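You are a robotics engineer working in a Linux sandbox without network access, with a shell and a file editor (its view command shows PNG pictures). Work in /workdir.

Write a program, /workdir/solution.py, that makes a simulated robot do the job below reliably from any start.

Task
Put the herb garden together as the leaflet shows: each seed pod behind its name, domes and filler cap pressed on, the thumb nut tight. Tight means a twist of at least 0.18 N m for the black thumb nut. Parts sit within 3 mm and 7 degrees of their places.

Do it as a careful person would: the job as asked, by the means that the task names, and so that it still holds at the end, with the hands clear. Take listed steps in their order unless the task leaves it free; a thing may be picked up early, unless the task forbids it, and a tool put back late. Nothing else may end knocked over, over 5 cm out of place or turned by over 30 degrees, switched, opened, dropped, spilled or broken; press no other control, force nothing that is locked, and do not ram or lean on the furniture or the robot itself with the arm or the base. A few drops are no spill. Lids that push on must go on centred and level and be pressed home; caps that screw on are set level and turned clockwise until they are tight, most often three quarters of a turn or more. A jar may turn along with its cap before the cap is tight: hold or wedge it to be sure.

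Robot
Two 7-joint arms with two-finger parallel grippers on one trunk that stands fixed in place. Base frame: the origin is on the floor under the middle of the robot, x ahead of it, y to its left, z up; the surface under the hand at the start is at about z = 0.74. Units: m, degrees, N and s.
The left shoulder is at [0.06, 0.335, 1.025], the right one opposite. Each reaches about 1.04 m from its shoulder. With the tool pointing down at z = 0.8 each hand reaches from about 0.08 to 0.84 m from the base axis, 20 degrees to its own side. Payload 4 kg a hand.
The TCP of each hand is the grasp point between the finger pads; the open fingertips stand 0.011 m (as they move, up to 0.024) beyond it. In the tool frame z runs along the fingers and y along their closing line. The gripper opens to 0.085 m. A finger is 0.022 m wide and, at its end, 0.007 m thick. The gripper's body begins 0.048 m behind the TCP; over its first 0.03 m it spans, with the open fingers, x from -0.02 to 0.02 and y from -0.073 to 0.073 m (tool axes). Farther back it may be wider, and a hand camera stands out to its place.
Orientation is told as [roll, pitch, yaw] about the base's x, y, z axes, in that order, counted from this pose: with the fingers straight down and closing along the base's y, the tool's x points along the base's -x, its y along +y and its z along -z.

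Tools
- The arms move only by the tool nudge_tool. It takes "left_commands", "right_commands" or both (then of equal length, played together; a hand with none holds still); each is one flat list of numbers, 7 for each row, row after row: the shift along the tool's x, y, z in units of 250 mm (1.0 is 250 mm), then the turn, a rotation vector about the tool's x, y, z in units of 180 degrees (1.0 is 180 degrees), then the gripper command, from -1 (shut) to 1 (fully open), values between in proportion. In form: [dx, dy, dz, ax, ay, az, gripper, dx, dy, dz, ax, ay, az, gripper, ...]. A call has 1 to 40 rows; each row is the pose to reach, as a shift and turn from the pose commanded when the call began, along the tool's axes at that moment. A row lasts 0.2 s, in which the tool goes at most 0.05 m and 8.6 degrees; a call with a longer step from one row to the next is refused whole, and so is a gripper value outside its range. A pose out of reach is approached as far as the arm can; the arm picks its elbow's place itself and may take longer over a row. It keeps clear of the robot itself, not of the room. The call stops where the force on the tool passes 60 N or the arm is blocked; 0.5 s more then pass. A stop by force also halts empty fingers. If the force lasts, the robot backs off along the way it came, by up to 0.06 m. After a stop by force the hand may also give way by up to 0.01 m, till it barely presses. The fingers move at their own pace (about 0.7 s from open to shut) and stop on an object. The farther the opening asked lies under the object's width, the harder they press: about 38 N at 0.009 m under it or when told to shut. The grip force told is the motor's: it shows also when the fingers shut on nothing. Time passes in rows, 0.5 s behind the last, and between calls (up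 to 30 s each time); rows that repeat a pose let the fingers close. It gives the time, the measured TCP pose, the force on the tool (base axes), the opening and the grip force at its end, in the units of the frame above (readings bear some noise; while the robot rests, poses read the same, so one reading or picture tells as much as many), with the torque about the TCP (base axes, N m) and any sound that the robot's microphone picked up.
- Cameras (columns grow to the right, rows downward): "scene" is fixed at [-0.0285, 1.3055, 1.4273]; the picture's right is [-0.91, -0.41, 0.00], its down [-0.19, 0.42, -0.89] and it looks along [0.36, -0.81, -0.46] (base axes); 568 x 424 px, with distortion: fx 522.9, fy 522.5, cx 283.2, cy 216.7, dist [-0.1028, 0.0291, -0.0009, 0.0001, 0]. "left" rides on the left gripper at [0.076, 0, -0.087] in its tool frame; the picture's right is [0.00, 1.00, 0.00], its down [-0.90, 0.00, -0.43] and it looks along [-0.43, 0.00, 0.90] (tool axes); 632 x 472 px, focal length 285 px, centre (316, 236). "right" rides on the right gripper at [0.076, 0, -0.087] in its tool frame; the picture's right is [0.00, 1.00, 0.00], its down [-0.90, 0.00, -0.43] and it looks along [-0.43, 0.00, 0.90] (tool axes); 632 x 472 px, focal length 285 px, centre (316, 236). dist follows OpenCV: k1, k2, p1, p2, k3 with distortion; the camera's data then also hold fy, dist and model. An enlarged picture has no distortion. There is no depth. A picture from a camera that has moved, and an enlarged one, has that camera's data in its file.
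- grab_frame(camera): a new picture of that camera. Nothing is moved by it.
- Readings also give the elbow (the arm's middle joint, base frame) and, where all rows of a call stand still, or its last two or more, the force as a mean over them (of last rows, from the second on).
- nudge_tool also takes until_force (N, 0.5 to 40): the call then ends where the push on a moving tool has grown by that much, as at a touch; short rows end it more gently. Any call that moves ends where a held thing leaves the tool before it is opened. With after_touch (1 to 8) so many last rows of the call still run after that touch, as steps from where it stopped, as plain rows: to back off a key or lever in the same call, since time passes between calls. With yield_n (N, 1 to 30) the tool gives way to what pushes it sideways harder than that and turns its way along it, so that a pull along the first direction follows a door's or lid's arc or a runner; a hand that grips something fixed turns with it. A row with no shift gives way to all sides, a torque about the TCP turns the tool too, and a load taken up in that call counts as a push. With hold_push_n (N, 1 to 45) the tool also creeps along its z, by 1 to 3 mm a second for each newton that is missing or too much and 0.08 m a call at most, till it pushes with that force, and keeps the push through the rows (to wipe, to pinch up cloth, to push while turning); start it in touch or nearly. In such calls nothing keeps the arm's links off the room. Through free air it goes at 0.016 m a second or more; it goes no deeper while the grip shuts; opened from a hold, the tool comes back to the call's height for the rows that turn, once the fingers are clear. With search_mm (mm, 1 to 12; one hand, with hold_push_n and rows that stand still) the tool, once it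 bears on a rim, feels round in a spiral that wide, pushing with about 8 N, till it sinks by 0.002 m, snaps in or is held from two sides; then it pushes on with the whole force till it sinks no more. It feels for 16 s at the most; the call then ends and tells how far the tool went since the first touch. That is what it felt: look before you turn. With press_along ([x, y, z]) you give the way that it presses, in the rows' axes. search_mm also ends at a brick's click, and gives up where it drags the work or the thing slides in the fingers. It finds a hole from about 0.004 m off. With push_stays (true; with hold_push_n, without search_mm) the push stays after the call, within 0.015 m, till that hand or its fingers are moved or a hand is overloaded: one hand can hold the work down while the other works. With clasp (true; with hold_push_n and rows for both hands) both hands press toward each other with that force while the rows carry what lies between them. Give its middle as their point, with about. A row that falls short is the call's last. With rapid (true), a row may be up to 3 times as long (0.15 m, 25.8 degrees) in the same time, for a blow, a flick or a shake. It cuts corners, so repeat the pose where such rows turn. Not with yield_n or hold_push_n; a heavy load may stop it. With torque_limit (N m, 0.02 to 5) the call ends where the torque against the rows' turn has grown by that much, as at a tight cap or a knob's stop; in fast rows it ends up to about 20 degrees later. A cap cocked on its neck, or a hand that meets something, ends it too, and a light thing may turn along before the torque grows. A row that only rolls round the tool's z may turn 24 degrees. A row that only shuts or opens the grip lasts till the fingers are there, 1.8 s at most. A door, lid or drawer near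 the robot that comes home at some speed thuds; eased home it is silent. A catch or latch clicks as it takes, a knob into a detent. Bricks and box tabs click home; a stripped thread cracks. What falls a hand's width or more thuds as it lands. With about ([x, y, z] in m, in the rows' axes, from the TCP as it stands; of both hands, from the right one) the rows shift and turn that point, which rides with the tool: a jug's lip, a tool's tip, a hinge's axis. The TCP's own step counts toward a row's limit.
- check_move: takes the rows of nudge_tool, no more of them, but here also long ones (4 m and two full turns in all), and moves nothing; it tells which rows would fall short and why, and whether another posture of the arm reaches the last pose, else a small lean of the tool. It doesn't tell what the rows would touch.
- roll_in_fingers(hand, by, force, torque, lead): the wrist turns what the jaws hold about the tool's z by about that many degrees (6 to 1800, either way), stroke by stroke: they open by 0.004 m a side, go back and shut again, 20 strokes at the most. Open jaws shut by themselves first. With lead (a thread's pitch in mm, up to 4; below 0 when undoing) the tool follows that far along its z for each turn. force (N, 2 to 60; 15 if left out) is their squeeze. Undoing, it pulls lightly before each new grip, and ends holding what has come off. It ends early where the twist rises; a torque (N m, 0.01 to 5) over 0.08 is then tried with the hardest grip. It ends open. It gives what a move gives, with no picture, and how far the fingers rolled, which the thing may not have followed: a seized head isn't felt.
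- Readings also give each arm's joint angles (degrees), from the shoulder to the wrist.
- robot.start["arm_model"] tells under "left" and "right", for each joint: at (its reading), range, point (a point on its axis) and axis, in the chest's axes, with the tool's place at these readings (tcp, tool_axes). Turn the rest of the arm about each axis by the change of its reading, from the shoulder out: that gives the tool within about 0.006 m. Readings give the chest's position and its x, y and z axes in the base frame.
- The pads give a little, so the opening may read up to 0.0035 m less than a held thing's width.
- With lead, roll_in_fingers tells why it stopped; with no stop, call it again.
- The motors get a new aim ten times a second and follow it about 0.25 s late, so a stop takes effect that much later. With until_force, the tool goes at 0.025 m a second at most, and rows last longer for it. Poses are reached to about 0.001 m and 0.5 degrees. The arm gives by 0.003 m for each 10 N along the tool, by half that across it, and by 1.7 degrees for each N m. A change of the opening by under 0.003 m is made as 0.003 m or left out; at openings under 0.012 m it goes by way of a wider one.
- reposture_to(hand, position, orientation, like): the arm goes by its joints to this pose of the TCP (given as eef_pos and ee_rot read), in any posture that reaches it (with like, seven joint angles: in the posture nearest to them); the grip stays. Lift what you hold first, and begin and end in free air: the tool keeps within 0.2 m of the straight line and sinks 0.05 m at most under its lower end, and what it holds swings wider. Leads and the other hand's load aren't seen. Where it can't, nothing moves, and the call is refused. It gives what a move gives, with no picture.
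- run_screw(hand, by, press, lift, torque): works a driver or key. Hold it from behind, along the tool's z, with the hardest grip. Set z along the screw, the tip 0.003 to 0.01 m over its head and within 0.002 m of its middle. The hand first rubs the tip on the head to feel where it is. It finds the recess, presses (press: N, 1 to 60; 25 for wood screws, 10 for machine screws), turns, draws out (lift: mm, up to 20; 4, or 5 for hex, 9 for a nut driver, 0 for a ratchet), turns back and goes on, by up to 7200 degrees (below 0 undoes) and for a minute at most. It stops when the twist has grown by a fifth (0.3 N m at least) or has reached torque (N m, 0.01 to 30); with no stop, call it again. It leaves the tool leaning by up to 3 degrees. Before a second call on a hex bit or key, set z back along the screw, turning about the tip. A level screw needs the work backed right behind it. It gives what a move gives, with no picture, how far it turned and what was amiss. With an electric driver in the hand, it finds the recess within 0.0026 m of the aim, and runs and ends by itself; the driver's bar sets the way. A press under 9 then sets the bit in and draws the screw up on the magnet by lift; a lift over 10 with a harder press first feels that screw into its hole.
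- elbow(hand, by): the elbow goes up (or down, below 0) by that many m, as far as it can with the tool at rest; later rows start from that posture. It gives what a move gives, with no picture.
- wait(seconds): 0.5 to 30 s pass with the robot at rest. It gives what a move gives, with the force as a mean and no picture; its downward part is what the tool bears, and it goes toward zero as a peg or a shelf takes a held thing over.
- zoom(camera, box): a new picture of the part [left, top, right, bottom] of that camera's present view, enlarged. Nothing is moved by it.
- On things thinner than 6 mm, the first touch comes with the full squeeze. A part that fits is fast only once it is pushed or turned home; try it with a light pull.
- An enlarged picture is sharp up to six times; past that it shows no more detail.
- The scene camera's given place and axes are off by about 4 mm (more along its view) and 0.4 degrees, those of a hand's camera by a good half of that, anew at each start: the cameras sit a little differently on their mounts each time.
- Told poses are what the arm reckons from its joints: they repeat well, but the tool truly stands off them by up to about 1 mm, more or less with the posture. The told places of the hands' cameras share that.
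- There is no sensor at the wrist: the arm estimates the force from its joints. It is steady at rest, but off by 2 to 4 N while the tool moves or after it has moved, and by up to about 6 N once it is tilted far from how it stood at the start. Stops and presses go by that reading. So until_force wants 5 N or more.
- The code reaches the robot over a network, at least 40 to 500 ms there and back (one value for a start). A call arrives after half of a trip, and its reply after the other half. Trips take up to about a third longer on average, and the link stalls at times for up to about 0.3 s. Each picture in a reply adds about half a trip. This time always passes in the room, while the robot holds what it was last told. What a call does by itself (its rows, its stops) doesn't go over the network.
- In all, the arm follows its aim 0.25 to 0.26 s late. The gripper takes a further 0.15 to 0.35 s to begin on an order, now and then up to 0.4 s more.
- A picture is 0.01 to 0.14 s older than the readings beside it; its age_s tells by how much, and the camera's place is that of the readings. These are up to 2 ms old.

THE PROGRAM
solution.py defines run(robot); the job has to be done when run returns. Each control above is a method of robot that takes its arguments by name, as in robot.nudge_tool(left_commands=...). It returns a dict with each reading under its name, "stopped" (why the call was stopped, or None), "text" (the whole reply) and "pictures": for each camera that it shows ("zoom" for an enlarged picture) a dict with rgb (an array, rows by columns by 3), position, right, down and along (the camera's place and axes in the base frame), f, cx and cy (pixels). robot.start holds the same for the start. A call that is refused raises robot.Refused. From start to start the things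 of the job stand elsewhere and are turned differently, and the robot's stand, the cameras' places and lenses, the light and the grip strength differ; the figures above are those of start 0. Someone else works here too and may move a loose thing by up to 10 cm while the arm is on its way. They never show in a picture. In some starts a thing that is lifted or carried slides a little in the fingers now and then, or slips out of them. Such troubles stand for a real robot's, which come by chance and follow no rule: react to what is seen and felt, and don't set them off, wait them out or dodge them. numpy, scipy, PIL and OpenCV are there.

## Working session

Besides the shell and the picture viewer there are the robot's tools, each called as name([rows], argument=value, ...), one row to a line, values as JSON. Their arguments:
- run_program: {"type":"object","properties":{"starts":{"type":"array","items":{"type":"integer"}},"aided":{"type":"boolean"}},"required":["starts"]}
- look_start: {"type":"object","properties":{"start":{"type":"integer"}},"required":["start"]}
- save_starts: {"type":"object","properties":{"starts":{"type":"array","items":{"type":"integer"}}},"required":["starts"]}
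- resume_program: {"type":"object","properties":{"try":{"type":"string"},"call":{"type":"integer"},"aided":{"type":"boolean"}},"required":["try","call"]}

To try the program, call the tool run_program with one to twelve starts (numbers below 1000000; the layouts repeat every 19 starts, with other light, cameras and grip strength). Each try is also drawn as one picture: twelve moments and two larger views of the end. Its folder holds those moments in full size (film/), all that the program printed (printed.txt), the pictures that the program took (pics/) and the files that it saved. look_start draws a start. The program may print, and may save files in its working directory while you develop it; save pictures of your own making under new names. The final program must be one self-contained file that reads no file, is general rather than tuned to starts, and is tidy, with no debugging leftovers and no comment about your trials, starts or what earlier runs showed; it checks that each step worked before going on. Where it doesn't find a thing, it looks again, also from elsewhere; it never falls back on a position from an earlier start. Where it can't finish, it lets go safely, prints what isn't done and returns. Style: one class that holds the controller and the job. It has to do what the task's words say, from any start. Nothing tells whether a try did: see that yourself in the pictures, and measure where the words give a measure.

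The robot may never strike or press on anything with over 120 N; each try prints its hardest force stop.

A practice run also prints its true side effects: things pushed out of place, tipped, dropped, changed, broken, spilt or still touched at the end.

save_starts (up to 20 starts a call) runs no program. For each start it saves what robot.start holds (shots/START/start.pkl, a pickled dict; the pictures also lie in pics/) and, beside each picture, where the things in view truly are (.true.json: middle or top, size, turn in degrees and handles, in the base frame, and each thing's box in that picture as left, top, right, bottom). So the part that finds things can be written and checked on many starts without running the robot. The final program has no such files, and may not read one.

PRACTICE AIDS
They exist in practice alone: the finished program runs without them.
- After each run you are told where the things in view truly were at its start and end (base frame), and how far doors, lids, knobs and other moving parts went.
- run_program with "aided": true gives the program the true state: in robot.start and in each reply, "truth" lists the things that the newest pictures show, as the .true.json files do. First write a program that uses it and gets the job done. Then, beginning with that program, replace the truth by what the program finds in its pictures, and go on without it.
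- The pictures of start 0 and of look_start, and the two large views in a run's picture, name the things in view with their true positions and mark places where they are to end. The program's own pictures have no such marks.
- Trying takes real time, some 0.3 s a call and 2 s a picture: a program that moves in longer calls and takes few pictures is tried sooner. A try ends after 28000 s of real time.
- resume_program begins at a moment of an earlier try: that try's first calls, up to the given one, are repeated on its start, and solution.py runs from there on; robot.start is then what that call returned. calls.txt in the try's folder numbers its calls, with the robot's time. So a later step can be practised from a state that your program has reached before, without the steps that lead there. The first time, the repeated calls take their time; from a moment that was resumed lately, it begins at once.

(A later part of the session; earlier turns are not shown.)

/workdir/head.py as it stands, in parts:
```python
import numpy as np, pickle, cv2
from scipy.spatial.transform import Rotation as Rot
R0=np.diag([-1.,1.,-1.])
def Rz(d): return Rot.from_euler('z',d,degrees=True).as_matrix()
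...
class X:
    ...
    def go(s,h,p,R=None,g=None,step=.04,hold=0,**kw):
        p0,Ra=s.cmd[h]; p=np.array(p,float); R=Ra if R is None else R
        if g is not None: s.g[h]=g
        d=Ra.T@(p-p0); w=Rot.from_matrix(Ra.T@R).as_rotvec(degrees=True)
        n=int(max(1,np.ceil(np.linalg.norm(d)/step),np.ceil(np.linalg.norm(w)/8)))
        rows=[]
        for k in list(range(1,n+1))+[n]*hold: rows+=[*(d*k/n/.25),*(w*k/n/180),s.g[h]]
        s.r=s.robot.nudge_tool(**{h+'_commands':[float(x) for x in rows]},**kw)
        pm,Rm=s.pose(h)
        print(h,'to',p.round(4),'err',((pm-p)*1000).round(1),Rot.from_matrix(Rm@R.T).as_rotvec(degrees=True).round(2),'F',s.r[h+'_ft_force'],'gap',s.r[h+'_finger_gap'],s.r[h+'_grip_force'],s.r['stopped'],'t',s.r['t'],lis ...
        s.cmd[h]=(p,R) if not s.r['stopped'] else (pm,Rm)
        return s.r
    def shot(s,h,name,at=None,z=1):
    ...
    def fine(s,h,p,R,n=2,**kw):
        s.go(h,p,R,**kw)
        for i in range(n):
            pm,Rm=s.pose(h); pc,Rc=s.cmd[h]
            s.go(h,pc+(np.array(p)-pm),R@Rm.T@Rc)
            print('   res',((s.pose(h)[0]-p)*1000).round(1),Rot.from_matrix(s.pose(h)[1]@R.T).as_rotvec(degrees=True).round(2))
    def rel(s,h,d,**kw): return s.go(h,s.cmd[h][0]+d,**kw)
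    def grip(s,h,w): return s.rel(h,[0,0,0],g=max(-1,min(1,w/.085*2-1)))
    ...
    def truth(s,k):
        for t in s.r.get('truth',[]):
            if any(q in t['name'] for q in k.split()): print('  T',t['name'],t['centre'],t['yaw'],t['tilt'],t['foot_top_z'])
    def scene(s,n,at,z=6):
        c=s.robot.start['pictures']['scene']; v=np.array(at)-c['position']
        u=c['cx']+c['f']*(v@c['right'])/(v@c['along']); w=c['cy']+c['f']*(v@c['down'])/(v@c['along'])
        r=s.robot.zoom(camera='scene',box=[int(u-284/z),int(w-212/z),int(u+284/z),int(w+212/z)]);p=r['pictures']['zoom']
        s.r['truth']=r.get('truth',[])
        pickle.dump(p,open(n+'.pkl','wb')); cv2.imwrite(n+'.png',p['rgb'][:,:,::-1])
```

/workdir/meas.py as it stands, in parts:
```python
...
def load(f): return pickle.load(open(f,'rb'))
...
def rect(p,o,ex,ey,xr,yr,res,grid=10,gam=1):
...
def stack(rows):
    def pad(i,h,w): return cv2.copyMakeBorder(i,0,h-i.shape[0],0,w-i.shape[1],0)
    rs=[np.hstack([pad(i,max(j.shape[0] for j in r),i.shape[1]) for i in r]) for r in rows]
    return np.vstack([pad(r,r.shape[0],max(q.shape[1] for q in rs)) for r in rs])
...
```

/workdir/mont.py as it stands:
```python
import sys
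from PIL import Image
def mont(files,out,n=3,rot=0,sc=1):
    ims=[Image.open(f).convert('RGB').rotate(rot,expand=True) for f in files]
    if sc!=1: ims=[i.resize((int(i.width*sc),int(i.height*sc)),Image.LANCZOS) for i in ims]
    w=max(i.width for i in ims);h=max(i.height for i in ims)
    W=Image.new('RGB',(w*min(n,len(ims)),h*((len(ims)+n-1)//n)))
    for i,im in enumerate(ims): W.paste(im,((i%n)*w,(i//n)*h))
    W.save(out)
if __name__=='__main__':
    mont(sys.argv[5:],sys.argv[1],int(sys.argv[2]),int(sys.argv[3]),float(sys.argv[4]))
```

```bash
cd /workdir; R=$(ls -d runs/* | tail -1); cut -c1-230 $R/printed.txt; python3 mont.py v/a.png 4 0 .75 $R/[ab]?.png
```

```text
right to [ 0.45 -0.35  1.05] err [-0.7 -0.7  0. ] [0.2 0.  0. ] F [2.2, 1.5, 1.2] gap 0.0853 0.0 None t 1.7 [] [-33.6, 15.5, -39.2, 91.5, 9.8, 76.6, 173.1]
left to [0.394 0.053 0.85 ] err [-0.9  0.  -0.2] [ 0.19  0.12 -0.1 ] F [-1.9, 0.5, -0.1] gap 0.038 0.1 None t 4.0 [] [15.9, 36.3, -35.5, 104.2, 27.4, 48.5, 109.1]
left to [0.394 0.053 0.775] err [-0.4  0.  -0.6] [ 0.18  0.22 -0.1 ] F [-2.7, -0.1, -0.4] gap 0.038 0.1 None t 5.3 [] [19.8, 43.9, -29.7, 107.5, 34.0, 37.9, 103.7]
left to [0.3944 0.053  0.7756] err [-0.2  0.6  0.2] [-0.1  -0.01 -0.2 ] F [-1.1, 1.1, -1.7] gap 0.038 0.1 None t 6.4 [] [19.7, 43.4, -29.6, 108.1, 34.2, 37.2, 103.4]
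   res [0.2 0.6 0.8] [-0.28 -0.23 -0.1 ]
left to [0.3942 0.0524 0.7748] err [ 0.4 -0.1  0. ] [-0.01  0.1  -0.3 ] F [-1.0, -0.4, -0.6] gap 0.038 0.0 None t 7.5 [] [19.8, 43.9, -29.7, 107.4, 34.0, 38.0, 103.7]
   res [ 0.6 -0.7 -0.2] [ 0.09  0.11 -0.1 ]
left to [0.3942 0.0524 0.7748] err [-0.3 -0.2 -0.1] [-0.01  0.1  -0.  ] F [-1.3, 1.6, 2.4] gap 0.0141 28.0 None t 9.6 [] [19.9, 43.8, -29.6, 107.5, 33.9, 37.9, 103.3]
  >> ["left joints allow a turn about the tool's z of: [100.0, -360.0]"] [0.3939, 0.0522, 0.7747] [-0.18, 0.1, -0.08] [0.4495, -0.35, 1.0499] [0.1, 0.31, 0.11]
left to [0.3942 0.0524 0.8648] err [0.3 0.2 0.4] [-0.01  0.1  -0.  ] F [-0.2, 0.9, -1.8] gap 0.0141 27.8 None t 11.8 [] [14.7, 35.2, -37.2, 103.0, 26.6, 51.0, 109.5]
left to [0.5445 0.045  0.865 ] err [0.3 0.  0.1] [ 0.  -0.2  0. ] F [-1.1, 0.4, -2.3] gap 0.0141 28.2 None t 14.3 [] [12.2, 48.6, -35.6, 75.5, 29.0, 64.7, 129.1]
left to [0.5445 0.045  0.845 ] err [-0.5 -0.2 -0.5] [ 0.  -0.1  0. ] F [-0.9, 0.6, -1.5] gap 0.0141 28.5 None t 15.4 [] [12.5, 50.1, -35.0, 76.9, 29.9, 62.1, 128.3]
left to [0.545  0.0452 0.8455] err [-0.6 -0.1 -0.2] [ 0.  -0.2  0. ] F [-1.1, 0.5, -1.6] gap 0.0141 28.3 None t 16.4 [] [12.4, 50.0, -35.0, 76.8, 29.9, 62.2, 128.4]
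   res [-0.1  0.1  0.3] [ 0.  -0.1  0. ]
left to [0.5451 0.0451 0.8452] err [-0.7  0.   0.2] [ 0.  -0.3  0. ] F [-1.2, 0.7, -1.5] gap 0.0141 28.2 None t 17.5 [] [12.4, 50.0, -35.0, 76.8, 29.9, 62.2, 128.4]
   res [-0.1  0.1  0.4] [ 0.  -0.1  0. ]
  T herb trough [0.563, 0.045, 0.776] -90.0 0 [0.74, 0.812]
  T grey planter deck [0.545, 0.045, 0.826] -90.0 0 [0.81, 0.841]
left to [0.5451 0.0451 0.8202] err [ 0.1  0.5 18.2] [ 0.  -0.2  0. ] F [-1.5, -0.8, 0.1] gap 0.0141 28.0 stopped in row 7 (left hand): the force on the tool changed by as much as was asked; the commanded pose now lies on the row's
  >> ["left joints allow a turn about the tool's z of: [60.0, -360.0]", "stopped in row 7 (left hand): the force on the tool changed by as much as was asked; the commanded pose now lies on the row's line, as far along as the tool 
  T herb trough [0.563, 0.045, 0.776] -90.0 0 [0.74, 0.812]
  T grey planter deck [0.546, 0.045, 0.819] -90.0 0 [0.804, 0.834]
left to [0.5452 0.0456 0.8384] err [ 1.8 -2.  -0.4] [0.2 0.7 0.6] F [-1.0, -0.1, -0.7] gap 0.0141 27.5 stopped in row 11 (left hand): it sank and bears again, or is held from two sides; the commanded pose is now the measured one t
  >> ["left joints allow a turn about the tool's z of: [60.0, -360.0]", 'the left tool went since the first touch: [0.0018, -0.0019, -0.0006]', 'stopped in row 11 (left hand): it sank and bears again, or is held from two sides; th
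left to [0.547  0.0436 0.838 ] err [-0.1  0.   0. ] [0. 0. 0.] F [-1.2, -0.3, -0.2] gap 0.0403 0.0 None t 30.3 [] [12.7, 51.4, -34.8, 75.4, 29.7, 63.0, 128.4]
left to [0.547  0.0436 0.958 ] err [-0.1  0.1  0.2] [-0.1 -0.   0. ] F [-0.8, 1.1, -2.3] gap 0.0403 0.0 None t 31.9 [] [12.4, 44.3, -38.0, 65.4, 25.5, 78.8, 132.3]
  T herb trough [0.564, 0.044, 0.776] -90.0 0 [0.74, 0.812]
  T grey planter deck [0.547, 0.043, 0.819] -90.0 0 [0.804, 0.834]
left to [0.45 0.35 1.05] err [-1.2 -0.2  0.2] [-0.2  0.1  0.4] F [-0.8, -1.0, 0.1] gap 0.0403 0.0 None t 35.9 [] [-37.3, 16.6, -44.9, 91.4, 11.7, 77.0, 170.5]
right to [ 0.607 -0.2    0.95 ] err [-0.2  0.  -0.5] [-0.3  0.2 -0.2] F [1.3, -0.7, 1.3] gap 0.0685 0.0 None t 39.2 [] [5.4, 39.9, -15.6, 68.2, 10.6, 73.5, 69.2]
right to [ 0.607 -0.2    0.805] err [-0.1  0.2  0.7] [-0.1 -0.1  0.1] F [1.3, 0.0, 1.2] gap 0.0685 0.1 None t 40.9 [] [5.6, 49.1, -14.1, 79.2, 13.4, 53.3, 67.0]
right to [ 0.6071 -0.2002  0.8043] err [-0.7  0.  -0.3] [-0.1 -0.2  0.1] F [1.8, -0.7, 1.6] gap 0.0685 0.1 None t 42.0 [] [5.6, 49.2, -14.1, 79.4, 13.4, 53.1, 67.0]
   res [-0.6 -0.2 -1. ] [ 0.  -0.1 -0. ]
right to [ 0.6071 -0.2002  0.8043] err [-0.7  0.  -0.3] [-0.1 -0.1  0.1] F [1.7, -0.7, 1.7] gap 0.0456 16.5 None t 44.1 [] [5.6, 49.2, -14.1, 79.4, 13.4, 53.1, 67.0]
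right to [ 0.6071 -0.2002  0.9043] err [-0.3 -0.3  0.8] [-0.1 -0.1  0.1] F [2.1, -1.2, -0.1] gap 0.0456 16.2 None t 45.6 [] [4.8, 42.0, -15.9, 72.9, 11.6, 66.6, 68.6]
right to [ 0.5365 -0.07    0.905 ] err [-0.5  0.1 -0.3] [ 0.   0.  -0.2] F [0.5, -1.2, 0.4] gap 0.0456 16.0 None t 47.9 [] [19.4, 39.7, -16.3, 77.7, 11.5, 64.3, 52.7]
right to [ 0.5365 -0.07    0.835 ] err [-0.1 -0.4 -0.3] [ 0.1 -0.  -0.1] F [1.9, -0.3, 0.0] gap 0.0456 16.4 None t 49.8 [] [19.8, 44.6, -15.3, 82.5, 13.1, 54.5, 51.4]
right to [ 0.5365 -0.07    0.805 ] err [ 0.2 -0.2 28.9] [ 0.1 -0.  -0.1] F [1.3, 0.0, 0.9] gap 0.0456 16.4 stopped in row 4 (right hand): the force on the tool changed by as much as was asked; the commanded pose now lies on the ro
  >> ["right joints allow a turn about the tool's z of: [280.0, -150.0]", "stopped in row 4 (right hand): the force on the tool changed by as much as was asked; the commanded pose now lies on the row's line, as far along as the to
right to [ 0.5367 -0.0702  0.8339] err [-0.1  0.  -0.1] [0.  0.1 0. ] F [0.8, 0.0, 0.7] gap 0.0601 0.0 None t 52.9 [] [19.7, 44.8, -15.3, 82.4, 13.1, 54.5, 51.5]
right to [ 0.5367 -0.0702  0.9339] err [-1.1  0.5 -0.1] [ 0.   0.1 -0.1] F [1.7, -1.1, 0.3] gap 0.0508 0.0 None t 54.3 [] [19.0, 38.0, -17.1, 75.1, 11.0, 68.5, 53.1]
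right to [ 0.47  -0.283  0.93 ] err [-0.5 -0.6  0.7] [ 0.3 -0.1 -0.1] F [1.0, 0.2, 0.1] gap 0.0508 0.1 None t 56.4 [] [-7.1, 22.4, -18.0, 102.7, 7.8, 56.0, 75.9]
right to [ 0.47  -0.283  0.806] err [-0.7  0.5  0.2] [ 0.1  0.2 -0.1] F [1.7, -0.9, 1.6] gap 0.0508 0.2 None t 58.1 [] [-3.6, 34.9, -14.2, 111.1, 13.7, 35.7, 70.6]
right to [ 0.4707 -0.2835  0.8058] err [-0.2 -0.6  0.5] [-0.1 -0.   0. ] F [1.6, 0.1, 1.6] gap 0.0508 0.0 None t 59.2 [] [-3.4, 34.8, -13.9, 111.3, 14.1, 35.3, 70.6]
   res [ 0.5 -1.1  0.3] [-0.2 -0.2  0.1]
right to [ 0.4707 -0.2835  0.8058] err [-0.1 -0.4  0.7] [ 0.  -0.   0.1] F [1.5, 0.2, 1.5] gap 0.0296 16.6 None t 60.8 [] [-3.5, 34.8, -14.0, 111.3, 14.1, 35.3, 70.6]
right to [ 0.4707 -0.2835  0.9258] err [0.  0.3 0.9] [ 0. -0.  0.] F [2.5, -1.2, 0.3] gap 0.0296 16.2 None t 62.4 [] [-7.2, 23.0, -18.6, 102.8, 8.9, 55.4, 75.1]
right to [ 0.5365 -0.07    0.926 ] err [-0.9  0.4 -0.8] [-0.3 -0.2  0.1] F [1.7, -0.4, -0.8] gap 0.0296 16.8 None t 65.0 [] [18.7, 38.6, -18.2, 75.9, 12.6, 67.4, 52.1]
right to [ 0.5365 -0.07    0.865 ] err [-0.7  0.3  0.1] [-0.2 -0.3  0.2] F [0.0, -1.5, 2.0] gap 0.0296 15.9 None t 66.3 [] [19.6, 42.3, -16.2, 80.9, 13.1, 58.5, 51.6]
right to [ 0.5365 -0.07    0.835 ] err [-0.5 -0.1 17.4] [-0.2 -0.2  0.2] F [1.5, -0.2, 2.6] gap 0.0296 15.9 stopped in row 10 (right hand): the force on the tool changed by as much as was asked; the commanded pose now lies on the 
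  >> ["right joints allow a turn about the tool's z of: [280.0, -150.0]", "stopped in row 10 (right hand): the force on the tool changed by as much as was asked; the commanded pose now lies on the row's line, as far along as the t
right to [ 0.536  -0.0701  0.8524] err [0.1 0.  0. ] [0. 0. 0.] F [1.7, 0.0, 2.1] gap 0.0456 0.0 None t 70.7 [] [19.6, 43.3, -16.0, 81.6, 13.3, 56.9, 51.4]
right to [ 0.536  -0.0701  0.9524] err [0.4 0.  0.6] [ 0.1 -0.1 -0.1] F [1.4, -0.5, 0.4] gap 0.0456 0.1 None t 72.4 [] [19.0, 37.0, -17.6, 73.3, 11.4, 71.2, 53.2]
  T herb trough [0.564, 0.044, 0.776] -90.0 0 [0.74, 0.812]
  T grey planter deck [0.545, 0.045, 0.819] -90.0 0 [0.804, 0.834]
  T net basket [0.414, -0.497, 0.768] 133.0 0 [0.74, 0.796]
  T net basket [0.783, 0.015, 0.768] 66.0 0 [0.74, 0.796]
  T net basket [0.769, -0.368, 0.768] 70.0 0 [0.74, 0.796]
  T net basket [0.536, -0.07, 0.798] -135.0 0 [0.77, 0.826]
  T red thyme pod [0.536, -0.069, 0.813] 131.0 0 [0.786, 0.84]
right to [ 0.546 -0.373  0.93 ] err [-0.4  0.2 -1. ] [ 0.6  0.2 -0.2] F [1.5, -1.6, 1.6] gap 0.0764 0.2 None t 75.5 [] [-16.4, 31.6, -17.1, 87.7, 9.4, 62.3, 87.1]
right to [ 0.546 -0.373  0.772] err [-0.6  0.6 -0.8] [ 0.1  0.2 -0.2] F [0.9, -0.7, 1.7] gap 0.0764 0.1 None t 77.2 [] [-13.6, 45.2, -13.3, 97.0, 14.7, 39.7, 82.5]
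right to [ 0.5466 -0.3736  0.7728] err [-0.9  0.2 -0.5] [ 0.1  0.4 -0.4] F [1.1, -1.0, 1.2] gap 0.0764 0.0 None t 78.2 [] [-13.7, 45.1, -13.3, 96.9, 14.7, 39.9, 82.6]
   res [-0.3 -0.4  0.3] [ 0.   0.2 -0.2]
right to [ 0.5466 -0.3736  0.7728] err [-0.8  0.2 -0.6] [ 0.1  0.4 -0.4] F [0.9, -1.0, 1.3] gap 0.054 16.5 None t 80.1 [] [-13.7, 45.1, -13.3, 96.9, 14.7, 39.9, 82.6]
right to [ 0.5466 -0.3736  0.9028] err [-0.7  0.5 -0.8] [ 0.   0.2 -0.4] F [1.7, -0.3, 0.9] gap 0.054 16.4 None t 82.6 [] [-16.1, 33.4, -17.2, 90.2, 11.2, 58.1, 85.5]
right to [ 0.5365 -0.07    0.9   ] err [ 0.8  0.  -1. ] [ 0.4  0.1 -0.3] F [0.7, -0.5, 1.3] gap 0.054 17.2 None t 85.8 [] [19.3, 40.1, -16.0, 78.1, 11.0, 63.3, 53.0]
right to [ 0.5365 -0.07    0.868 ] err [ 0.8  0.6 -0.2] [ 0.4 -0.  -0.3] F [0.0, -0.1, 0.6] gap 0.054 17.1 None t 86.9 [] [19.5, 42.2, -15.6, 80.4, 11.8, 58.8, 52.4]
right to [ 0.5357 -0.0706  0.8682] err [ 0.4  0.  -0.8] [-0.   0.1 -0.1] F [2.1, -1.3, 0.5] gap 0.054 17.2 None t 88.0 [] [20.0, 42.3, -15.4, 80.2, 12.2, 59.4, 52.4]
   res [-0.4 -0.6 -0.6] [-0.4  0.1  0.2]
right to [ 0.5361 -0.07    0.8688] err [ 0.3  0.3 -0.5] [ 0.1  0.1 -0.4] F [1.9, -0.6, 0.4] gap 0.054 17.0 None t 89.4 [] [19.7, 42.2, -15.5, 80.3, 11.9, 59.1, 52.2]
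   res [-0.1  0.3  0.3] [ 0.1 -0.  -0.3]
right to [ 0.5361 -0.07    0.8388] err [ 0.6  0.4 11. ] [ 0.   0.2 -0.4] F [0.1, -0.6, 2.9] gap 0.054 17.7 stopped in row 13 (right hand): the force on the tool changed by as much as was asked; the commanded pose now lies on the r
  >> ["right joints allow a turn about the tool's z of: [280.0, -150.0]", "stopped in row 13 (right hand): the force on the tool changed by as much as was asked; the commanded pose now lies on the row's line, as far along as the t
  T clear dome [0.359, -0.314, 0.758] -65.0 0 [0.74, 0.776]
  T clear dome [0.455, -0.368, 0.758] 50.0 0 [0.74, 0.776]
  T clear dome [0.536, -0.07, 0.839] -104.0 1 [0.82, 0.857]
right to [ 0.5367 -0.0696  0.8478] err [0.3 0.  1.8] [0. 0. 0.] F [0.4, -0.9, 5.1] gap 0.054 17.8 None t 94.9 [] [20.0, 43.6, -15.2, 81.3, 12.4, 56.8, 51.8]
  >> ["right joints allow a turn about the tool's z of: [280.0, -150.0]"] [0.4493, 0.3494, 1.0497] [-0.2, -0.18, 0.03] [0.537, -0.0696, 0.8496] [0.18, 0.17, 0.03]
right to [ 0.5367 -0.0696  0.8458] err [0.5 0.  3.5] [-0.1 -0.1  0. ] F [-0.5, -1.5, 8.3] gap 0.054 17.1 None t 96.4 [] [20.0, 43.6, -15.1, 81.4, 12.5, 56.7, 51.7]
  >> ["right joints allow a turn about the tool's z of: [280.0, -150.0]"] [0.4493, 0.3494, 1.0497] [-0.18, -0.19, 0.04] [0.5372, -0.0696, 0.8493] [0.15, 0.18, 0.04]
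right to [ 0.5367 -0.0696  0.8438] err [ 0.6 -0.2  5.5] [-0.  -0.2  0. ] F [-0.4, -1.2, 11.4] gap 0.054 17.7 None t 97.9 [] [19.9, 43.6, -15.1, 81.5, 12.5, 56.4, 51.7]
  >> ["right joints allow a turn about the tool's z of: [280.0, -150.0]"] [0.4492, 0.3494, 1.0497] [-0.17, -0.2, 0.03] [0.5373, -0.0698, 0.8493] [0.17, 0.18, 0.05]
right to [ 0.5367 -0.0696  0.8418] err [ 0.8 -0.2  7.3] [ 0.1 -0.2 -0. ] F [-0.8, -1.4, 12.9] gap 0.054 17.8 None t 99.4 [] [19.9, 43.6, -15.1, 81.5, 12.5, 56.4, 51.8]
  >> ["right joints allow a turn about the tool's z of: [280.0, -150.0]"] [0.4492, 0.3494, 1.0498] [-0.18, -0.21, 0.02] [0.5375, -0.0698, 0.8491] [0.16, 0.2, 0.04]
right to [ 0.5367 -0.0696  0.8398] err [0.3 0.  8.2] [ 0.1 -0.3 -0. ] F [-1.3, -1.7, 15.6] gap 0.054 17.3 None t 100.9 [] [19.9, 43.6, -15.1, 81.7, 12.6, 56.2, 51.7]
  >> ["right joints allow a turn about the tool's z of: [280.0, -150.0]", 'heard: snap'] [0.4491, 0.3494, 1.0498] [-0.19, -0.2, 0.03] [0.537, -0.0696, 0.848] [0.08, 0.21, 0.05]
  T clear dome [0.359, -0.314, 0.758] -65.0 0 [0.74, 0.776]
  T clear dome [0.455, -0.368, 0.758] 50.0 0 [0.74, 0.776]
  T clear dome [0.537, -0.07, 0.837] -104.0 0 [0.819, 0.855]
```

View /workdir/v/a.png

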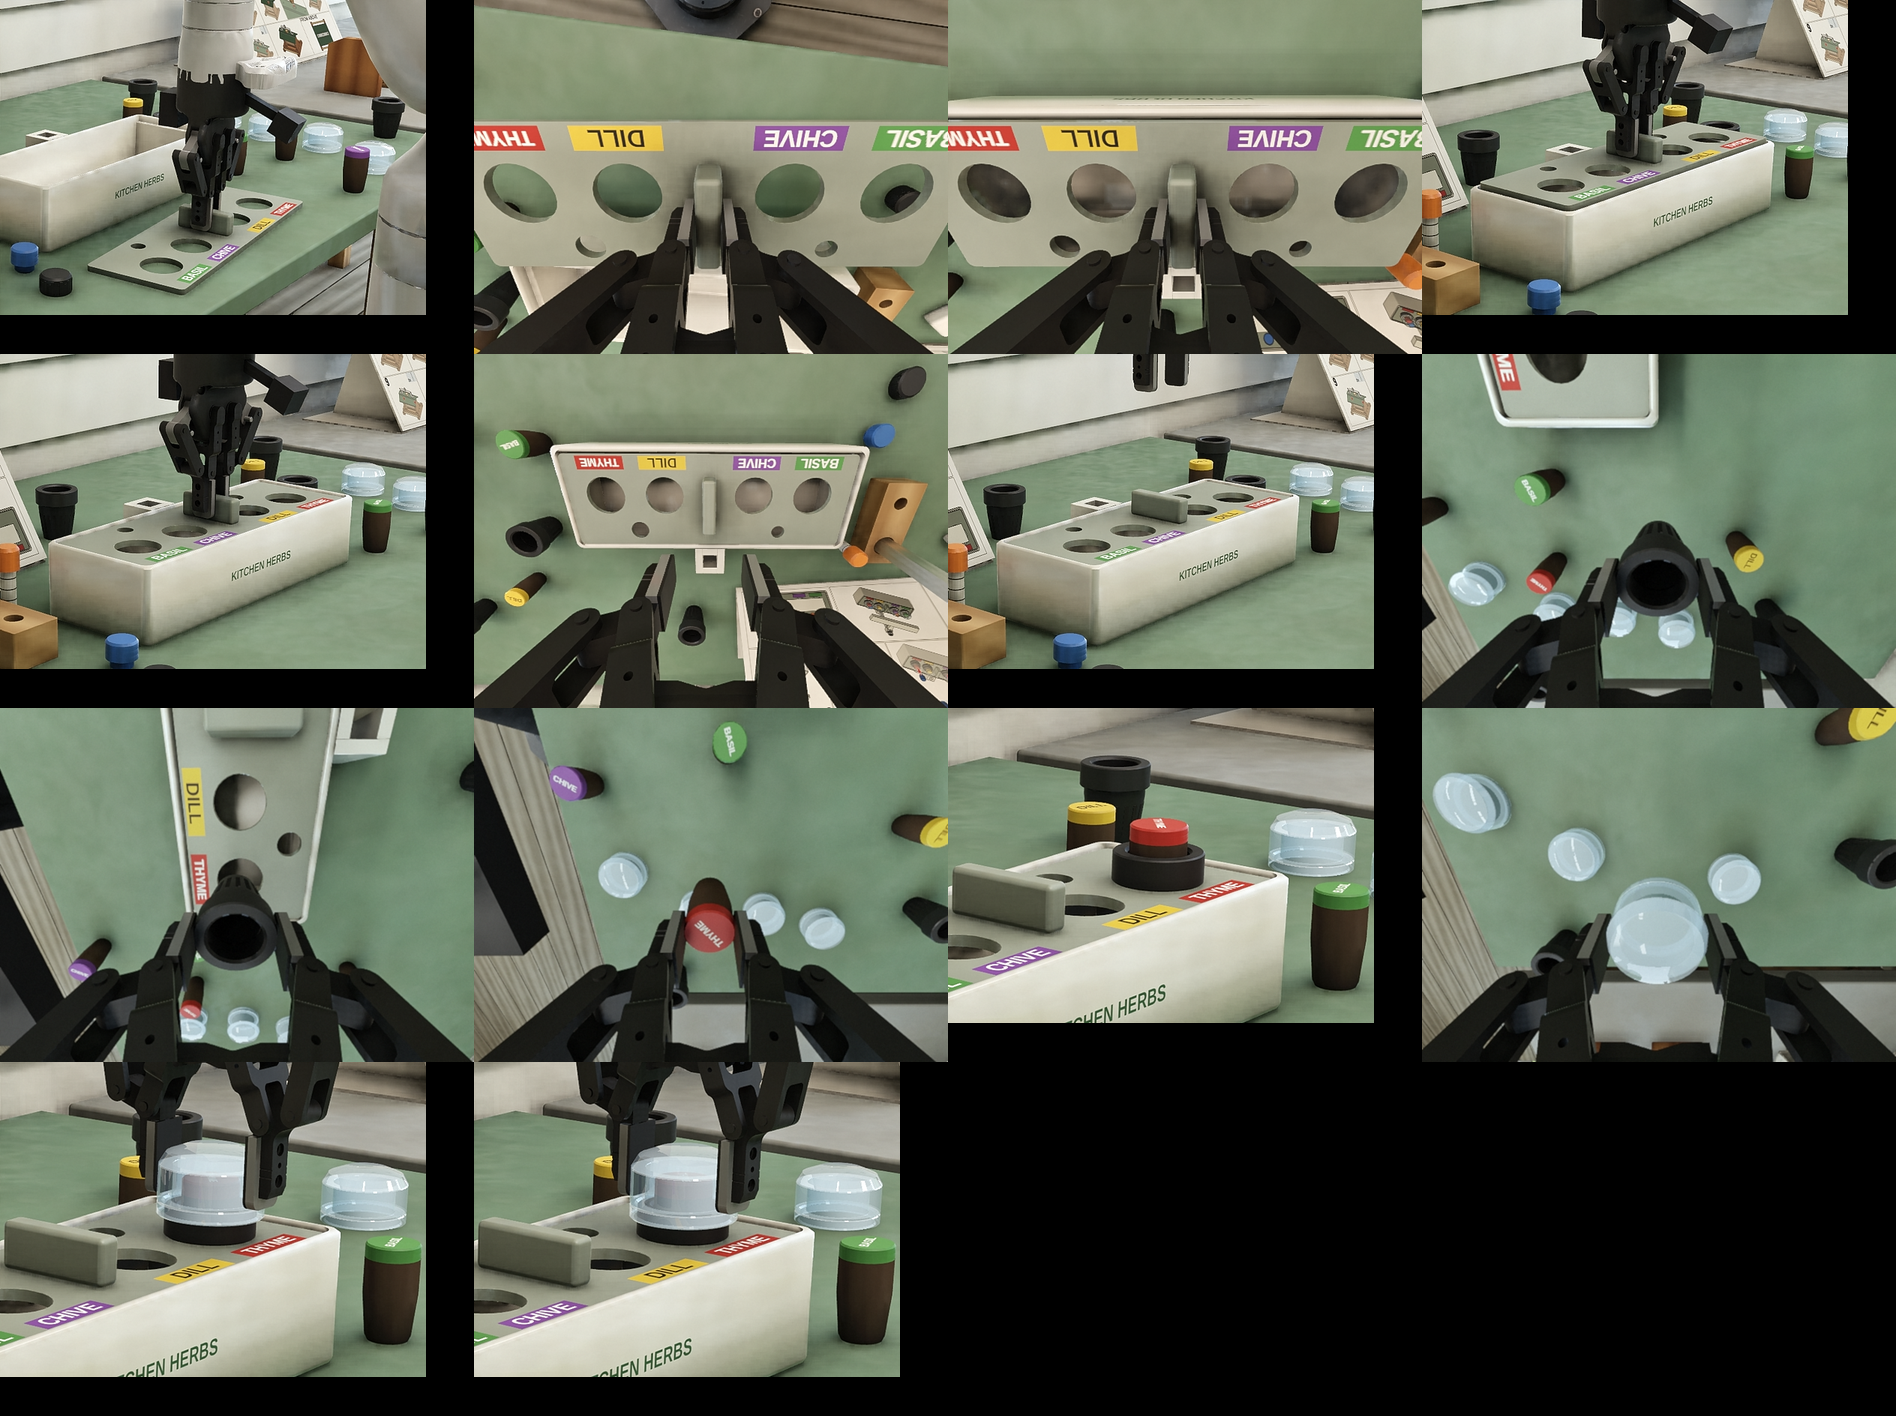

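```bash
cd /workdir; python3 - <<'EOF'
s=open('head.py').read()
a=s.index("        print(h,'to'"); b=s.index("        s.cmd[h]=(p,R) if")
s=s[:a]+"        if s.r['stopped'] or kw or hold or g is not None: print(h[0],pm,'F',s.r[h+'_ft_force'],'gap',s.r[h+'_finger_gap'],s.r[h+'_grip_force'],(s.r['stopped'] or '')[27:90],'t',s.r['t'],'rt',round(time.time()-T0),[l for l in s.r['text'].split('\\n') if l.startswith(('heard','the '))])\n"+s[b:]
s=s.replace("import numpy as np,","import time; T0=time.time()\nimport numpy as np,")
s=s.replace("            print('   res'","            if i==n-1: print('   res'")
open('head.py','w').write(s)
EOF
cat > e3.py <<'EOF'
def run(robot):
    x=X(robot); L='left'; Q='right'
    x.g[L]=0
    x.grip(Q,.07); x.rel(Q,[0,0,.1]); x.go(Q,[.45,-.35,1.05])
    x.go(L,[.45,.25,1.0],Rz(90)@R0); R=Rz(180)@R0
    x.go(L,[.4755,.2527,.9],R,g=.2)
    x.fine(L,[.4755,.2527,.7745],R,1)
    x.grip(L,.024); x.rel(L,[0,0,.14]); x.shot(L,'a1')
    x.go(L,[.579,-.0375,.914],R)
    x.fine(L,[.579,-.0375,.853],R,1); x.shot(L,'a2')
    x.rel(L,[0,0,-.02],step=.002,until_force=6)
    x.scene('a3',[.579,-.0375,.82],6)
    for k in range(3): x.rel(L,[0,0,-.004],hold=1)
    x.grip(L,.036); x.rel(L,[0,0,.0]); x.rel(L,[0,0,.13])
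    x.scene('a4',[.579,-.0375,.82],6); x.truth('cap deck trough')
    x.go(L,[.623,.239,.98],Rz(90)@R0)
    x.fine(L,[.623,.239,.818],Rz(90)@R0,1)
    x.grip(L,.018); x.rel(L,[0,0,.1]); 
    x.go(L,[.5805,.1275,.918],R)
    x.fine(L,[.5805,.1275,.896],R,1); x.shot(L,'a5')
    x.rel(L,[0,0,-.065],step=.004,until_force=6)
    x.grip(L,.036); x.rel(L,[0,0,.13]); 
    x.scene('a6',[.58,.1275,.82],6); x.truth('dip')
    x.go(L,[.62,.295,.98],R,g=0)
    x.fine(L,[.62,.295,.895],R,1)
    x.grip(L,.005); x.rel(L,[0,0,.085]); x.shot(L,'a7')
    x.scene('a8',[.62,.295,.98],2.5); x.truth('post')
    x.go(L,[.6235,.0445,.98],R)
    x.fine(L,[.6235,.0445,.968],R,1); x.shot(L,'a9')
    x.rel(L,[0,0,-.08],step=.004,until_force=8)
    x.scene('b1',[.62,.045,.87],3); x.truth('post trough')
EOF
cat head.py e3.py > solution.py
```

```text
(no output)
```

resume_program(try="runs/004_start3", call=65, aided=true)

```text
start 3: the program crashed; ended at 130 s after 15 calls; force stops 0; side effects: none; picture: runs/005_start3/film.png
truly, at the start (base frame, m): herb trough middle [0.563, 0.045, 0.776], turned -90.0 degrees; grey planter deck middle [0.394, 0.053, 0.755], turned -84.0 degrees; net basket middle [0.414, -0.497, 0.768], turned 133.0 degrees; green basil pod middle [0.488, -0.174, 0.767], turned -73.0 degrees; net basket middle [0.783, 0.015, 0.768], turned 66.0 degrees; purple chive pod middle [0.339, -0.206, 0.767], turned -31.0 degrees; net basket middle [0.769, -0.368, 0.768], turned 70.0 degrees; yellow dill pod middle [0.706, -0.251, 0.767], turned -107.0 degrees; net basket middle [0.607, -0.2, 0.768], turned -134.0 degrees; red thyme pod middle [0.47, -0.283, 0.767], turned 131.0 degrees; orange dipstick middle [0.623, 0.239, 0.775], turned -139.0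 degrees; lamp post middle [0.62, 0.295, 0.836], turned -90.0 degrees; white lamp hood middle [0.502, 0.483, 0.75], turned 143.0 degrees; clear dome middle [0.359, -0.314, 0.758], turned -65.0 degrees; clear dome middle [0.455, -0.368, 0.758], turned 50.0 degrees; clear dome middle [0.546, -0.373, 0.758], turned -101.0 degrees
truly, at the end (base frame, m): herb trough middle [0.564, 0.044, 0.776], turned -90.0 degrees; grey planter deck middle [0.545, 0.045, 0.819], turned -90.0 degrees; net basket middle [0.414, -0.497, 0.768], turned 133.0 degrees; green basil pod middle [0.488, -0.174, 0.767], turned -73.0 degrees; net basket middle [0.783, 0.015, 0.768], turned 66.0 degrees; purple chive pod middle [0.339, -0.206, 0.767], turned -31.0 degrees; net basket middle [0.769, -0.368, 0.768], turned 70.0 degrees; yellow dill pod middle [0.706, -0.251, 0.767], turned -107.0 degrees; net basket middle [0.537, -0.07, 0.798], turned -136.0 degrees; red thyme pod middle [0.537, -0.069, 0.813], turned 131.0 degrees; orange dipstick middle [0.623, 0.239, 0.775], turned -139.0 degrees; lamp post middle [0.62, 0.295, 0.836], turned -90.0 degrees; white lamp hood middle [0.502, 0.483, 0.75], turned 143.0 degrees; clear dome middle [0.359, -0.314, 0.758], turned -65.0 degrees; clear dome middle [0.455, -0.368, 0.758], turned 50.0 degrees; clear dome middle [0.537, -0.07, 0.837], turned -104.0 degrees
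r [ 0.5372 -0.0697  0.8483] F [0.6, -0.5, 2.8] gap 0.0699 0.1  t 103.5 rt 225 []
l [0.4761 0.2519 0.8996] F [-0.4, 0.1, -0.3] gap 0.0517 0.0  t 114.3 rt 242 []
   res [ 1.4 -0.5 10.6] [-2.1  -1.39 -0.43]
l [0.478  0.2387 0.7896] F [-13.8, -15.7, 50.9] gap 0.0273 13.4  t 119.5 rt 253 []
   res [0.3 0.1 1. ] [-0.1  0.1  0.1]
l [ 0.579  -0.0375  0.8333] F [-0.5, -0.5, 1.4] gap 0.0239 0.1  t 130.3 rt 273 []
Traceback (most recent call last):
  File "solution.py", line 72, in run
    x.scene('a3',[.579,-.0375,.82],6)
    ~~~~~~~^^^^^^^^^^^^^^^^^^^^^^^^^^
  File "solution.py", line 56, in scene
    c=s.robot.start['pictures']['scene']; v=np.array(at)-c['position']
      ~~~~~~~~~~~~~~~~~~~~~~~~~^^^^^^^^^
KeyError: 'scene'
```

```bash
cd /workdir; R=$(ls -d runs/* | tail -1); cut -c1-230 $R/printed.txt; python3 mont.py v/a.png 4 0 .75 $R/[ab]?.png; tail -1 $R/calls.txt
```

```text
r [ 0.5372 -0.0697  0.8483] F [0.6, -0.5, 2.8] gap 0.0699 0.1  t 103.5 rt 225 []
l [0.4761 0.2519 0.8996] F [-0.4, 0.1, -0.3] gap 0.0517 0.0  t 114.3 rt 242 []
   res [ 1.4 -0.5 10.6] [-2.1  -1.39 -0.43]
l [0.478  0.2387 0.7896] F [-13.8, -15.7, 50.9] gap 0.0273 13.4  t 119.5 rt 253 []
   res [0.3 0.1 1. ] [-0.1  0.1  0.1]
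l [ 0.579  -0.0375  0.8333] F [-0.5, -0.5, 1.4] gap 0.0239 0.1  t 130.3 rt 273 []
Traceback (most recent call last):
  File "solution.py", line 72, in run
    x.scene('a3',[.579,-.0375,.82],6)
    ~~~~~~~^^^^^^^^^^^^^^^^^^^^^^^^^^
  File "solution.py", line 56, in scene
    c=s.robot.start['pictures']['scene']; v=np.array(at)-c['position']
      ~~~~~~~~~~~~~~~~~~~~~~~~~^^^^^^^^^
KeyError: 'scene'
80 130.3 s nudge_tool
```

View /workdir/v/a.png

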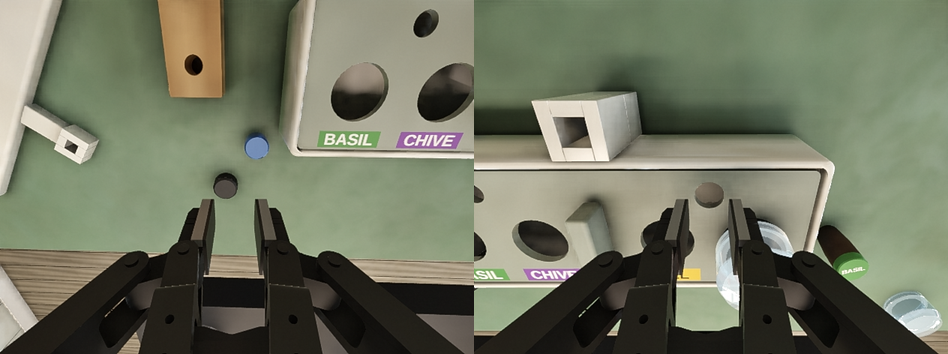

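```bash
cd /workdir; cat > e4.py <<'EOF'
def run(robot):
    x=X(robot); c=robot.start['pictures']['scene']['position']
    h='left' if c[1]>0 else 'right'; sg=1 if c[1]>0 else -1
    P=np.array([.4,sg*.42,.94]); az=np.degrees(np.arctan2(P[1]-c[1],P[0]-c[0]))
    x.go(h,P,Rz(az)@R0); x.scene('a1',P+[0,0,.07],1.7)
    x.grip(h,.055); x.scene('a2',P+[0,0,.07],1.7)
    x.grip(h,.025); x.scene('a3',P+[0,0,.07],1.7)
    x.go(h,P,Rz(az+sg*90)@R0); x.scene('a4',P+[0,0,.07],1.7)
    print(time.time())
EOF
sed -i "s/pickle.dump(p,open(n+'.pkl','wb')); cv2.imwrite(n+'.png',p\['rgb'\]\[:,:,::-1\])$/p['tools']={h:s.pose(h) for h in('left','right')}; pickle.dump(p,open(n+'.pkl','wb')); cv2.imwrite(n+'.png',p['rgb'][:,:,::-1])/" head.py
cat head.py e4.py > solution.py
```

```text
(no output)
```

run_program(starts=[3,5,22,24])

```text
start 3: the program crashed; ended at 3 s after 2 calls; force stops 0; side effects: none; picture: runs/006_start3/film.png
truly, at the start (base frame, m): herb trough middle [0.563, 0.045, 0.776], turned -90.0 degrees; grey planter deck middle [0.394, 0.053, 0.755], turned -84.0 degrees; net basket middle [0.414, -0.497, 0.768], turned 133.0 degrees; green basil pod middle [0.488, -0.174, 0.767], turned -73.0 degrees; net basket middle [0.783, 0.015, 0.768], turned 66.0 degrees; purple chive pod middle [0.339, -0.206, 0.767], turned -31.0 degrees; net basket middle [0.769, -0.368, 0.768], turned 70.0 degrees; yellow dill pod middle [0.706, -0.251, 0.767], turned -107.0 degrees; net basket middle [0.607, -0.2, 0.768], turned -134.0 degrees; red thyme pod middle [0.47, -0.283, 0.767], turned 131.0 degrees; orange dipstick middle [0.623, 0.239, 0.775], turned -139.0 degrees; lamp post middle [0.62, 0.295, 0.836], turned -90.0 degrees; white lamp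 hood middle [0.502, 0.483, 0.75], turned 143.0 degrees; clear dome middle [0.359, -0.314, 0.758], turned -65.0 degrees; clear dome middle [0.455, -0.368, 0.758], turned 50.0 degrees; clear dome middle [0.546, -0.373, 0.758], turned -101.0 degrees
truly, at the end (base frame, m): herb trough middle [0.563, 0.045, 0.776], turned -90.0 degrees; grey planter deck middle [0.394, 0.053, 0.755], turned -84.0 degrees; net basket middle [0.414, -0.497, 0.768], turned 133.0 degrees; green basil pod middle [0.488, -0.174, 0.767], turned -73.0 degrees; net basket middle [0.783, 0.015, 0.768], turned 66.0 degrees; purple chive pod middle [0.339, -0.206, 0.767], turned -31.0 degrees; net basket middle [0.769, -0.368, 0.768], turned 70.0 degrees; yellow dill pod middle [0.706, -0.251, 0.767], turned -107.0 degrees; net basket middle [0.607, -0.2, 0.768], turned -134.0 degrees; red thyme pod middle [0.47, -0.283, 0.767], turned 131.0 degrees; orange dipstick middle [0.623, 0.239, 0.775], turned -139.0 degrees; lamp post middle [0.62, 0.295, 0.836], turned -90.0 degrees; white lamp hood middle [0.502, 0.483, 0.75], turned 143.0 degrees; clear dome middle [0.359, -0.314, 0.758], turned -65.0 degrees; clear dome middle [0.455, -0.368, 0.758], turned 50.0 degrees; clear dome middle [0.546, -0.373, 0.758], turned -101.0 degrees
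Traceback (most recent call last):
  File "solution.py", line 65, in run
    x.go(h,P,Rz(az)@R0); x.scene('a1',P+[0,0,.07],1.7)
                         ~~~~~~~^^^^^^^^^^^^^^^^^^^^^^
  File "solution.py", line 58, in scene
    r=s.robot.zoom(camera='scene',box=[int(u-284/z),int(w-212/z),int(u+284/z),int(w+212/z)]);p=r['pictures']['zoom']
Refused: -5 is not a number from 0 to 424

start 5: the program ran to its end; ended at 11 s after 8 calls; force stops 0; side effects: none; picture: runs/006_start5/film.png
truly, at the start (base frame, m): herb trough middle [0.555, -0.088, 0.776], turned -87.0 degrees; grey planter deck middle [0.388, -0.121, 0.755], turned -88.0 degrees; net basket middle [0.403, -0.334, 0.768], turned -107.0 degrees; green basil pod middle [0.511, -0.361, 0.767], turned -62.0 degrees; net basket middle [0.484, -0.585, 0.768], turned 101.0 degrees; purple chive pod middle [0.329, -0.409, 0.767], turned 167.0 degrees; net basket middle [0.599, -0.361, 0.768], turned 107.0 degrees; yellow dill pod middle [0.698, -0.379, 0.767], turned -110.0 degrees; net basket middle [0.704, -0.185, 0.768], turned -88.0 degrees; red thyme pod middle [0.501, -0.421, 0.767], turned -105.0 degrees; orange dipstick middle [0.801, -0.079, 0.775], turned -118.0 degrees; lamp post middle [0.62, 0.145, 0.836], turned -90.0 degrees; white lamp hood middle [0.543, 0.273, 0.75], turned -10.0 degrees; clear dome middle [0.415, -0.427, 0.758], turned 89.0 degrees; clear dome middle [0.366, -0.525, 0.758], turned -93.0 degrees; clear dome middle [0.583, -0.438, 0.758], turned -90.0 degrees
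truly, at the end (base frame, m): herb trough middle [0.555, -0.088, 0.776], turned -87.0 degrees; grey planter deck middle [0.388, -0.121, 0.755], turned -88.0 degrees; net basket middle [0.403, -0.334, 0.768], turned -107.0 degrees; green basil pod middle [0.511, -0.361, 0.767], turned -62.0 degrees; net basket middle [0.484, -0.585, 0.768], turned 101.0 degrees; purple chive pod middle [0.329, -0.409, 0.767], turned 167.0 degrees; net basket middle [0.599, -0.361, 0.768], turned 107.0 degrees; yellow dill pod middle [0.698, -0.379, 0.767], turned -110.0 degrees; net basket middle [0.704, -0.185, 0.768], turned -88.0 degrees; red thyme pod middle [0.501, -0.421, 0.767], turned -105.0 degrees; orange dipstick middle [0.801, -0.079, 0.775], turned -118.0 degrees; lamp post middle [0.62, 0.145, 0.836], turned -90.0 degrees; white lamp hood middle [0.543, 0.273, 0.75], turned -10.0 degrees; clear dome middle [0.415, -0.427, 0.758], turned 89.0 degrees; clear dome middle [0.366, -0.525, 0.758], turned -93.0 degrees; clear dome middle [0.583, -0.438, 0.758], turned -90.0 degrees
r [ 0.4002 -0.4201  0.9401] F [-0.4, 1.2, 0.3] gap 0.0551 0.1  t 4.7 rt 9 []
r [ 0.4002 -0.4201  0.9401] F [-0.5, 1.3, 0.3] gap 0.0251 0.2  t 6.8 rt 14 []
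1798440389.0584898

start 22: the program ran to its end; ended at 9 s after 8 calls; force stops 0; side effects: none; picture: runs/006_start22/film.png
truly, at the start (base frame, m): herb trough middle [0.563, 0.045, 0.776], turned -90.0 degrees; grey planter deck middle [0.394, 0.053, 0.755], turned -84.0 degrees; net basket middle [0.414, -0.497, 0.768], turned 133.0 degrees; green basil pod middle [0.488, -0.174, 0.767], turned -73.0 degrees; net basket middle [0.783, 0.015, 0.768], turned 66.0 degrees; purple chive pod middle [0.339, -0.206, 0.767], turned -31.0 degrees; net basket middle [0.769, -0.368, 0.768], turned 70.0 degrees; yellow dill pod middle [0.706, -0.251, 0.767], turned -107.0 degrees; net basket middle [0.607, -0.2, 0.768], turned -134.0 degrees; red thyme pod middle [0.47, -0.283, 0.767], turned 131.0 degrees; orange dipstick middle [0.623, 0.239, 0.775], turned -139.0 degrees; lamp post middle [0.62, 0.295, 0.836], turned -90.0 degrees; white lamp hood middle [0.502, 0.483, 0.75], turned 143.0 degrees; clear dome middle [0.359, -0.314, 0.758], turned -65.0 degrees; clear dome middle [0.455, -0.368, 0.758], turned 50.0 degrees; clear dome middle [0.546, -0.373, 0.758], turned -101.0 degrees
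truly, at the end (base frame, m): herb trough middle [0.563, 0.045, 0.776], turned -90.0 degrees; grey planter deck middle [0.394, 0.053, 0.755], turned -84.0 degrees; net basket middle [0.414, -0.497, 0.768], turned 133.0 degrees; green basil pod middle [0.488, -0.174, 0.767], turned -73.0 degrees; net basket middle [0.783, 0.015, 0.768], turned 66.0 degrees; purple chive pod middle [0.339, -0.206, 0.767], turned -31.0 degrees; net basket middle [0.769, -0.368, 0.768], turned 70.0 degrees; yellow dill pod middle [0.706, -0.251, 0.767], turned -107.0 degrees; net basket middle [0.607, -0.2, 0.768], turned -134.0 degrees; red thyme pod middle [0.47, -0.283, 0.767], turned 131.0 degrees; orange dipstick middle [0.623, 0.239, 0.775], turned -139.0 degrees; lamp post middle [0.62, 0.295, 0.836], turned -90.0 degrees; white lamp hood middle [0.502, 0.483, 0.75], turned 143.0 degrees; clear dome middle [0.359, -0.314, 0.758], turned -65.0 degrees; clear dome middle [0.455, -0.368, 0.758], turned 50.0 degrees; clear dome middle [0.546, -0.373, 0.758], turned -101.0 degrees
l [0.4001 0.42   0.9391] F [0.5, 0.2, 0.3] gap 0.0553 0.1  t 4.1 rt 9 []
l [0.4001 0.4201 0.9391] F [0.2, 0.4, 0.3] gap 0.0252 0.1  t 5.8 rt 12 []
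1798440390.9218628

start 24: the program ran to its end; ended at 11 s after 8 calls; force stops 0; side effects: none; picture: runs/006_start24/film.png
truly, at the start (base frame, m): herb trough middle [0.555, -0.089, 0.776], turned -87.0 degrees; grey planter deck middle [0.388, -0.121, 0.755], turned -88.0 degrees; net basket middle [0.403, -0.334, 0.768], turned -107.0 degrees; green basil pod middle [0.511, -0.362, 0.767], turned -62.0 degrees; net basket middle [0.484, -0.585, 0.768], turned 101.0 degrees; purple chive pod middle [0.329, -0.409, 0.767], turned 167.0 degrees; net basket middle [0.599, -0.361, 0.768], turned 107.0 degrees; yellow dill pod middle [0.697, -0.379, 0.767], turned -110.0 degrees; net basket middle [0.704, -0.185, 0.768], turned -88.0 degrees; red thyme pod middle [0.501, -0.421, 0.767], turned -105.0 degrees; orange dipstick middle [0.801, -0.079, 0.775], turned -118.0 degrees; lamp post middle [0.62, 0.145, 0.836], turned -90.0 degrees; white lamp hood middle [0.543, 0.273, 0.75], turned -10.0 degrees; clear dome middle [0.415, -0.427, 0.758], turned 89.0 degrees; clear dome middle [0.366, -0.525, 0.758], turned -93.0 degrees; clear dome middle [0.583, -0.439, 0.758], turned -90.0 degrees
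truly, at the end (base frame, m): herb trough middle [0.555, -0.089, 0.776], turned -87.0 degrees; grey planter deck middle [0.388, -0.121, 0.755], turned -88.0 degrees; net basket middle [0.403, -0.334, 0.768], turned -107.0 degrees; green basil pod middle [0.511, -0.362, 0.767], turned -62.0 degrees; net basket middle [0.484, -0.585, 0.768], turned 101.0 degrees; purple chive pod middle [0.329, -0.409, 0.767], turned 167.0 degrees; net basket middle [0.599, -0.361, 0.768], turned 107.0 degrees; yellow dill pod middle [0.697, -0.379, 0.767], turned -110.0 degrees; net basket middle [0.704, -0.185, 0.768], turned -88.0 degrees; red thyme pod middle [0.501, -0.421, 0.767], turned -105.0 degrees; orange dipstick middle [0.801, -0.079, 0.775], turned -118.0 degrees; lamp post middle [0.62, 0.145, 0.836], turned -90.0 degrees; white lamp hood middle [0.543, 0.273, 0.75], turned -10.0 degrees; clear dome middle [0.415, -0.427, 0.758], turned 89.0 degrees; clear dome middle [0.366, -0.525, 0.758], turned -93.0 degrees; clear dome middle [0.583, -0.439, 0.758], turned -90.0 degrees
l [0.4334 0.325  0.9756] F [0.3, -0.5, -0.2] gap 0.0553 0.2  t 5.0 rt 10 []
l [0.4334 0.325  0.9756] F [0.3, -0.4, -0.2] gap 0.0252 0.0  t 6.8 rt 15 []
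1798440390.9414098
```

```bash
cd /workdir; ls runs; python3 -c "
from meas import *
import glob
rows=[]
for R,h in ((glob.glob('runs/*_start3')and sorted(glob.glob('runs/*_start3'))[-1],'left'),(glob.glob('runs/*_start5')[-1],'right')):
  r=[]
  for i in (1,2,3,4):
    p=load(f'{R}/a{i}.pkl'); t,M=p['tools'][h]
    r.append(rect(p,t,M[:,1] if i<4 else M[:,0],-M[:,2],(-110,125),(-35,215),.5,10,.5))
  rows.append(r)
cv2.imwrite('v/a.png',stack(rows))
"
```

```text
002_start3
003_start3
004_start3
005_start3
006_start22
006_start24
006_start3
006_start5Traceback (most recent call last):
  File "<string>", line 8, in <module>
    p=load(f'{R}/a{i}.pkl'); t,M=p['tools'][h]
  File "/workdir/meas.py", line 2, in load
    def load(f): return pickle.load(open(f,'rb'))
                                    ~~~~^^^^^^^^
FileNotFoundError: [Errno 2] No such file or directory: 'runs/006_start3/a1.pkl'
```

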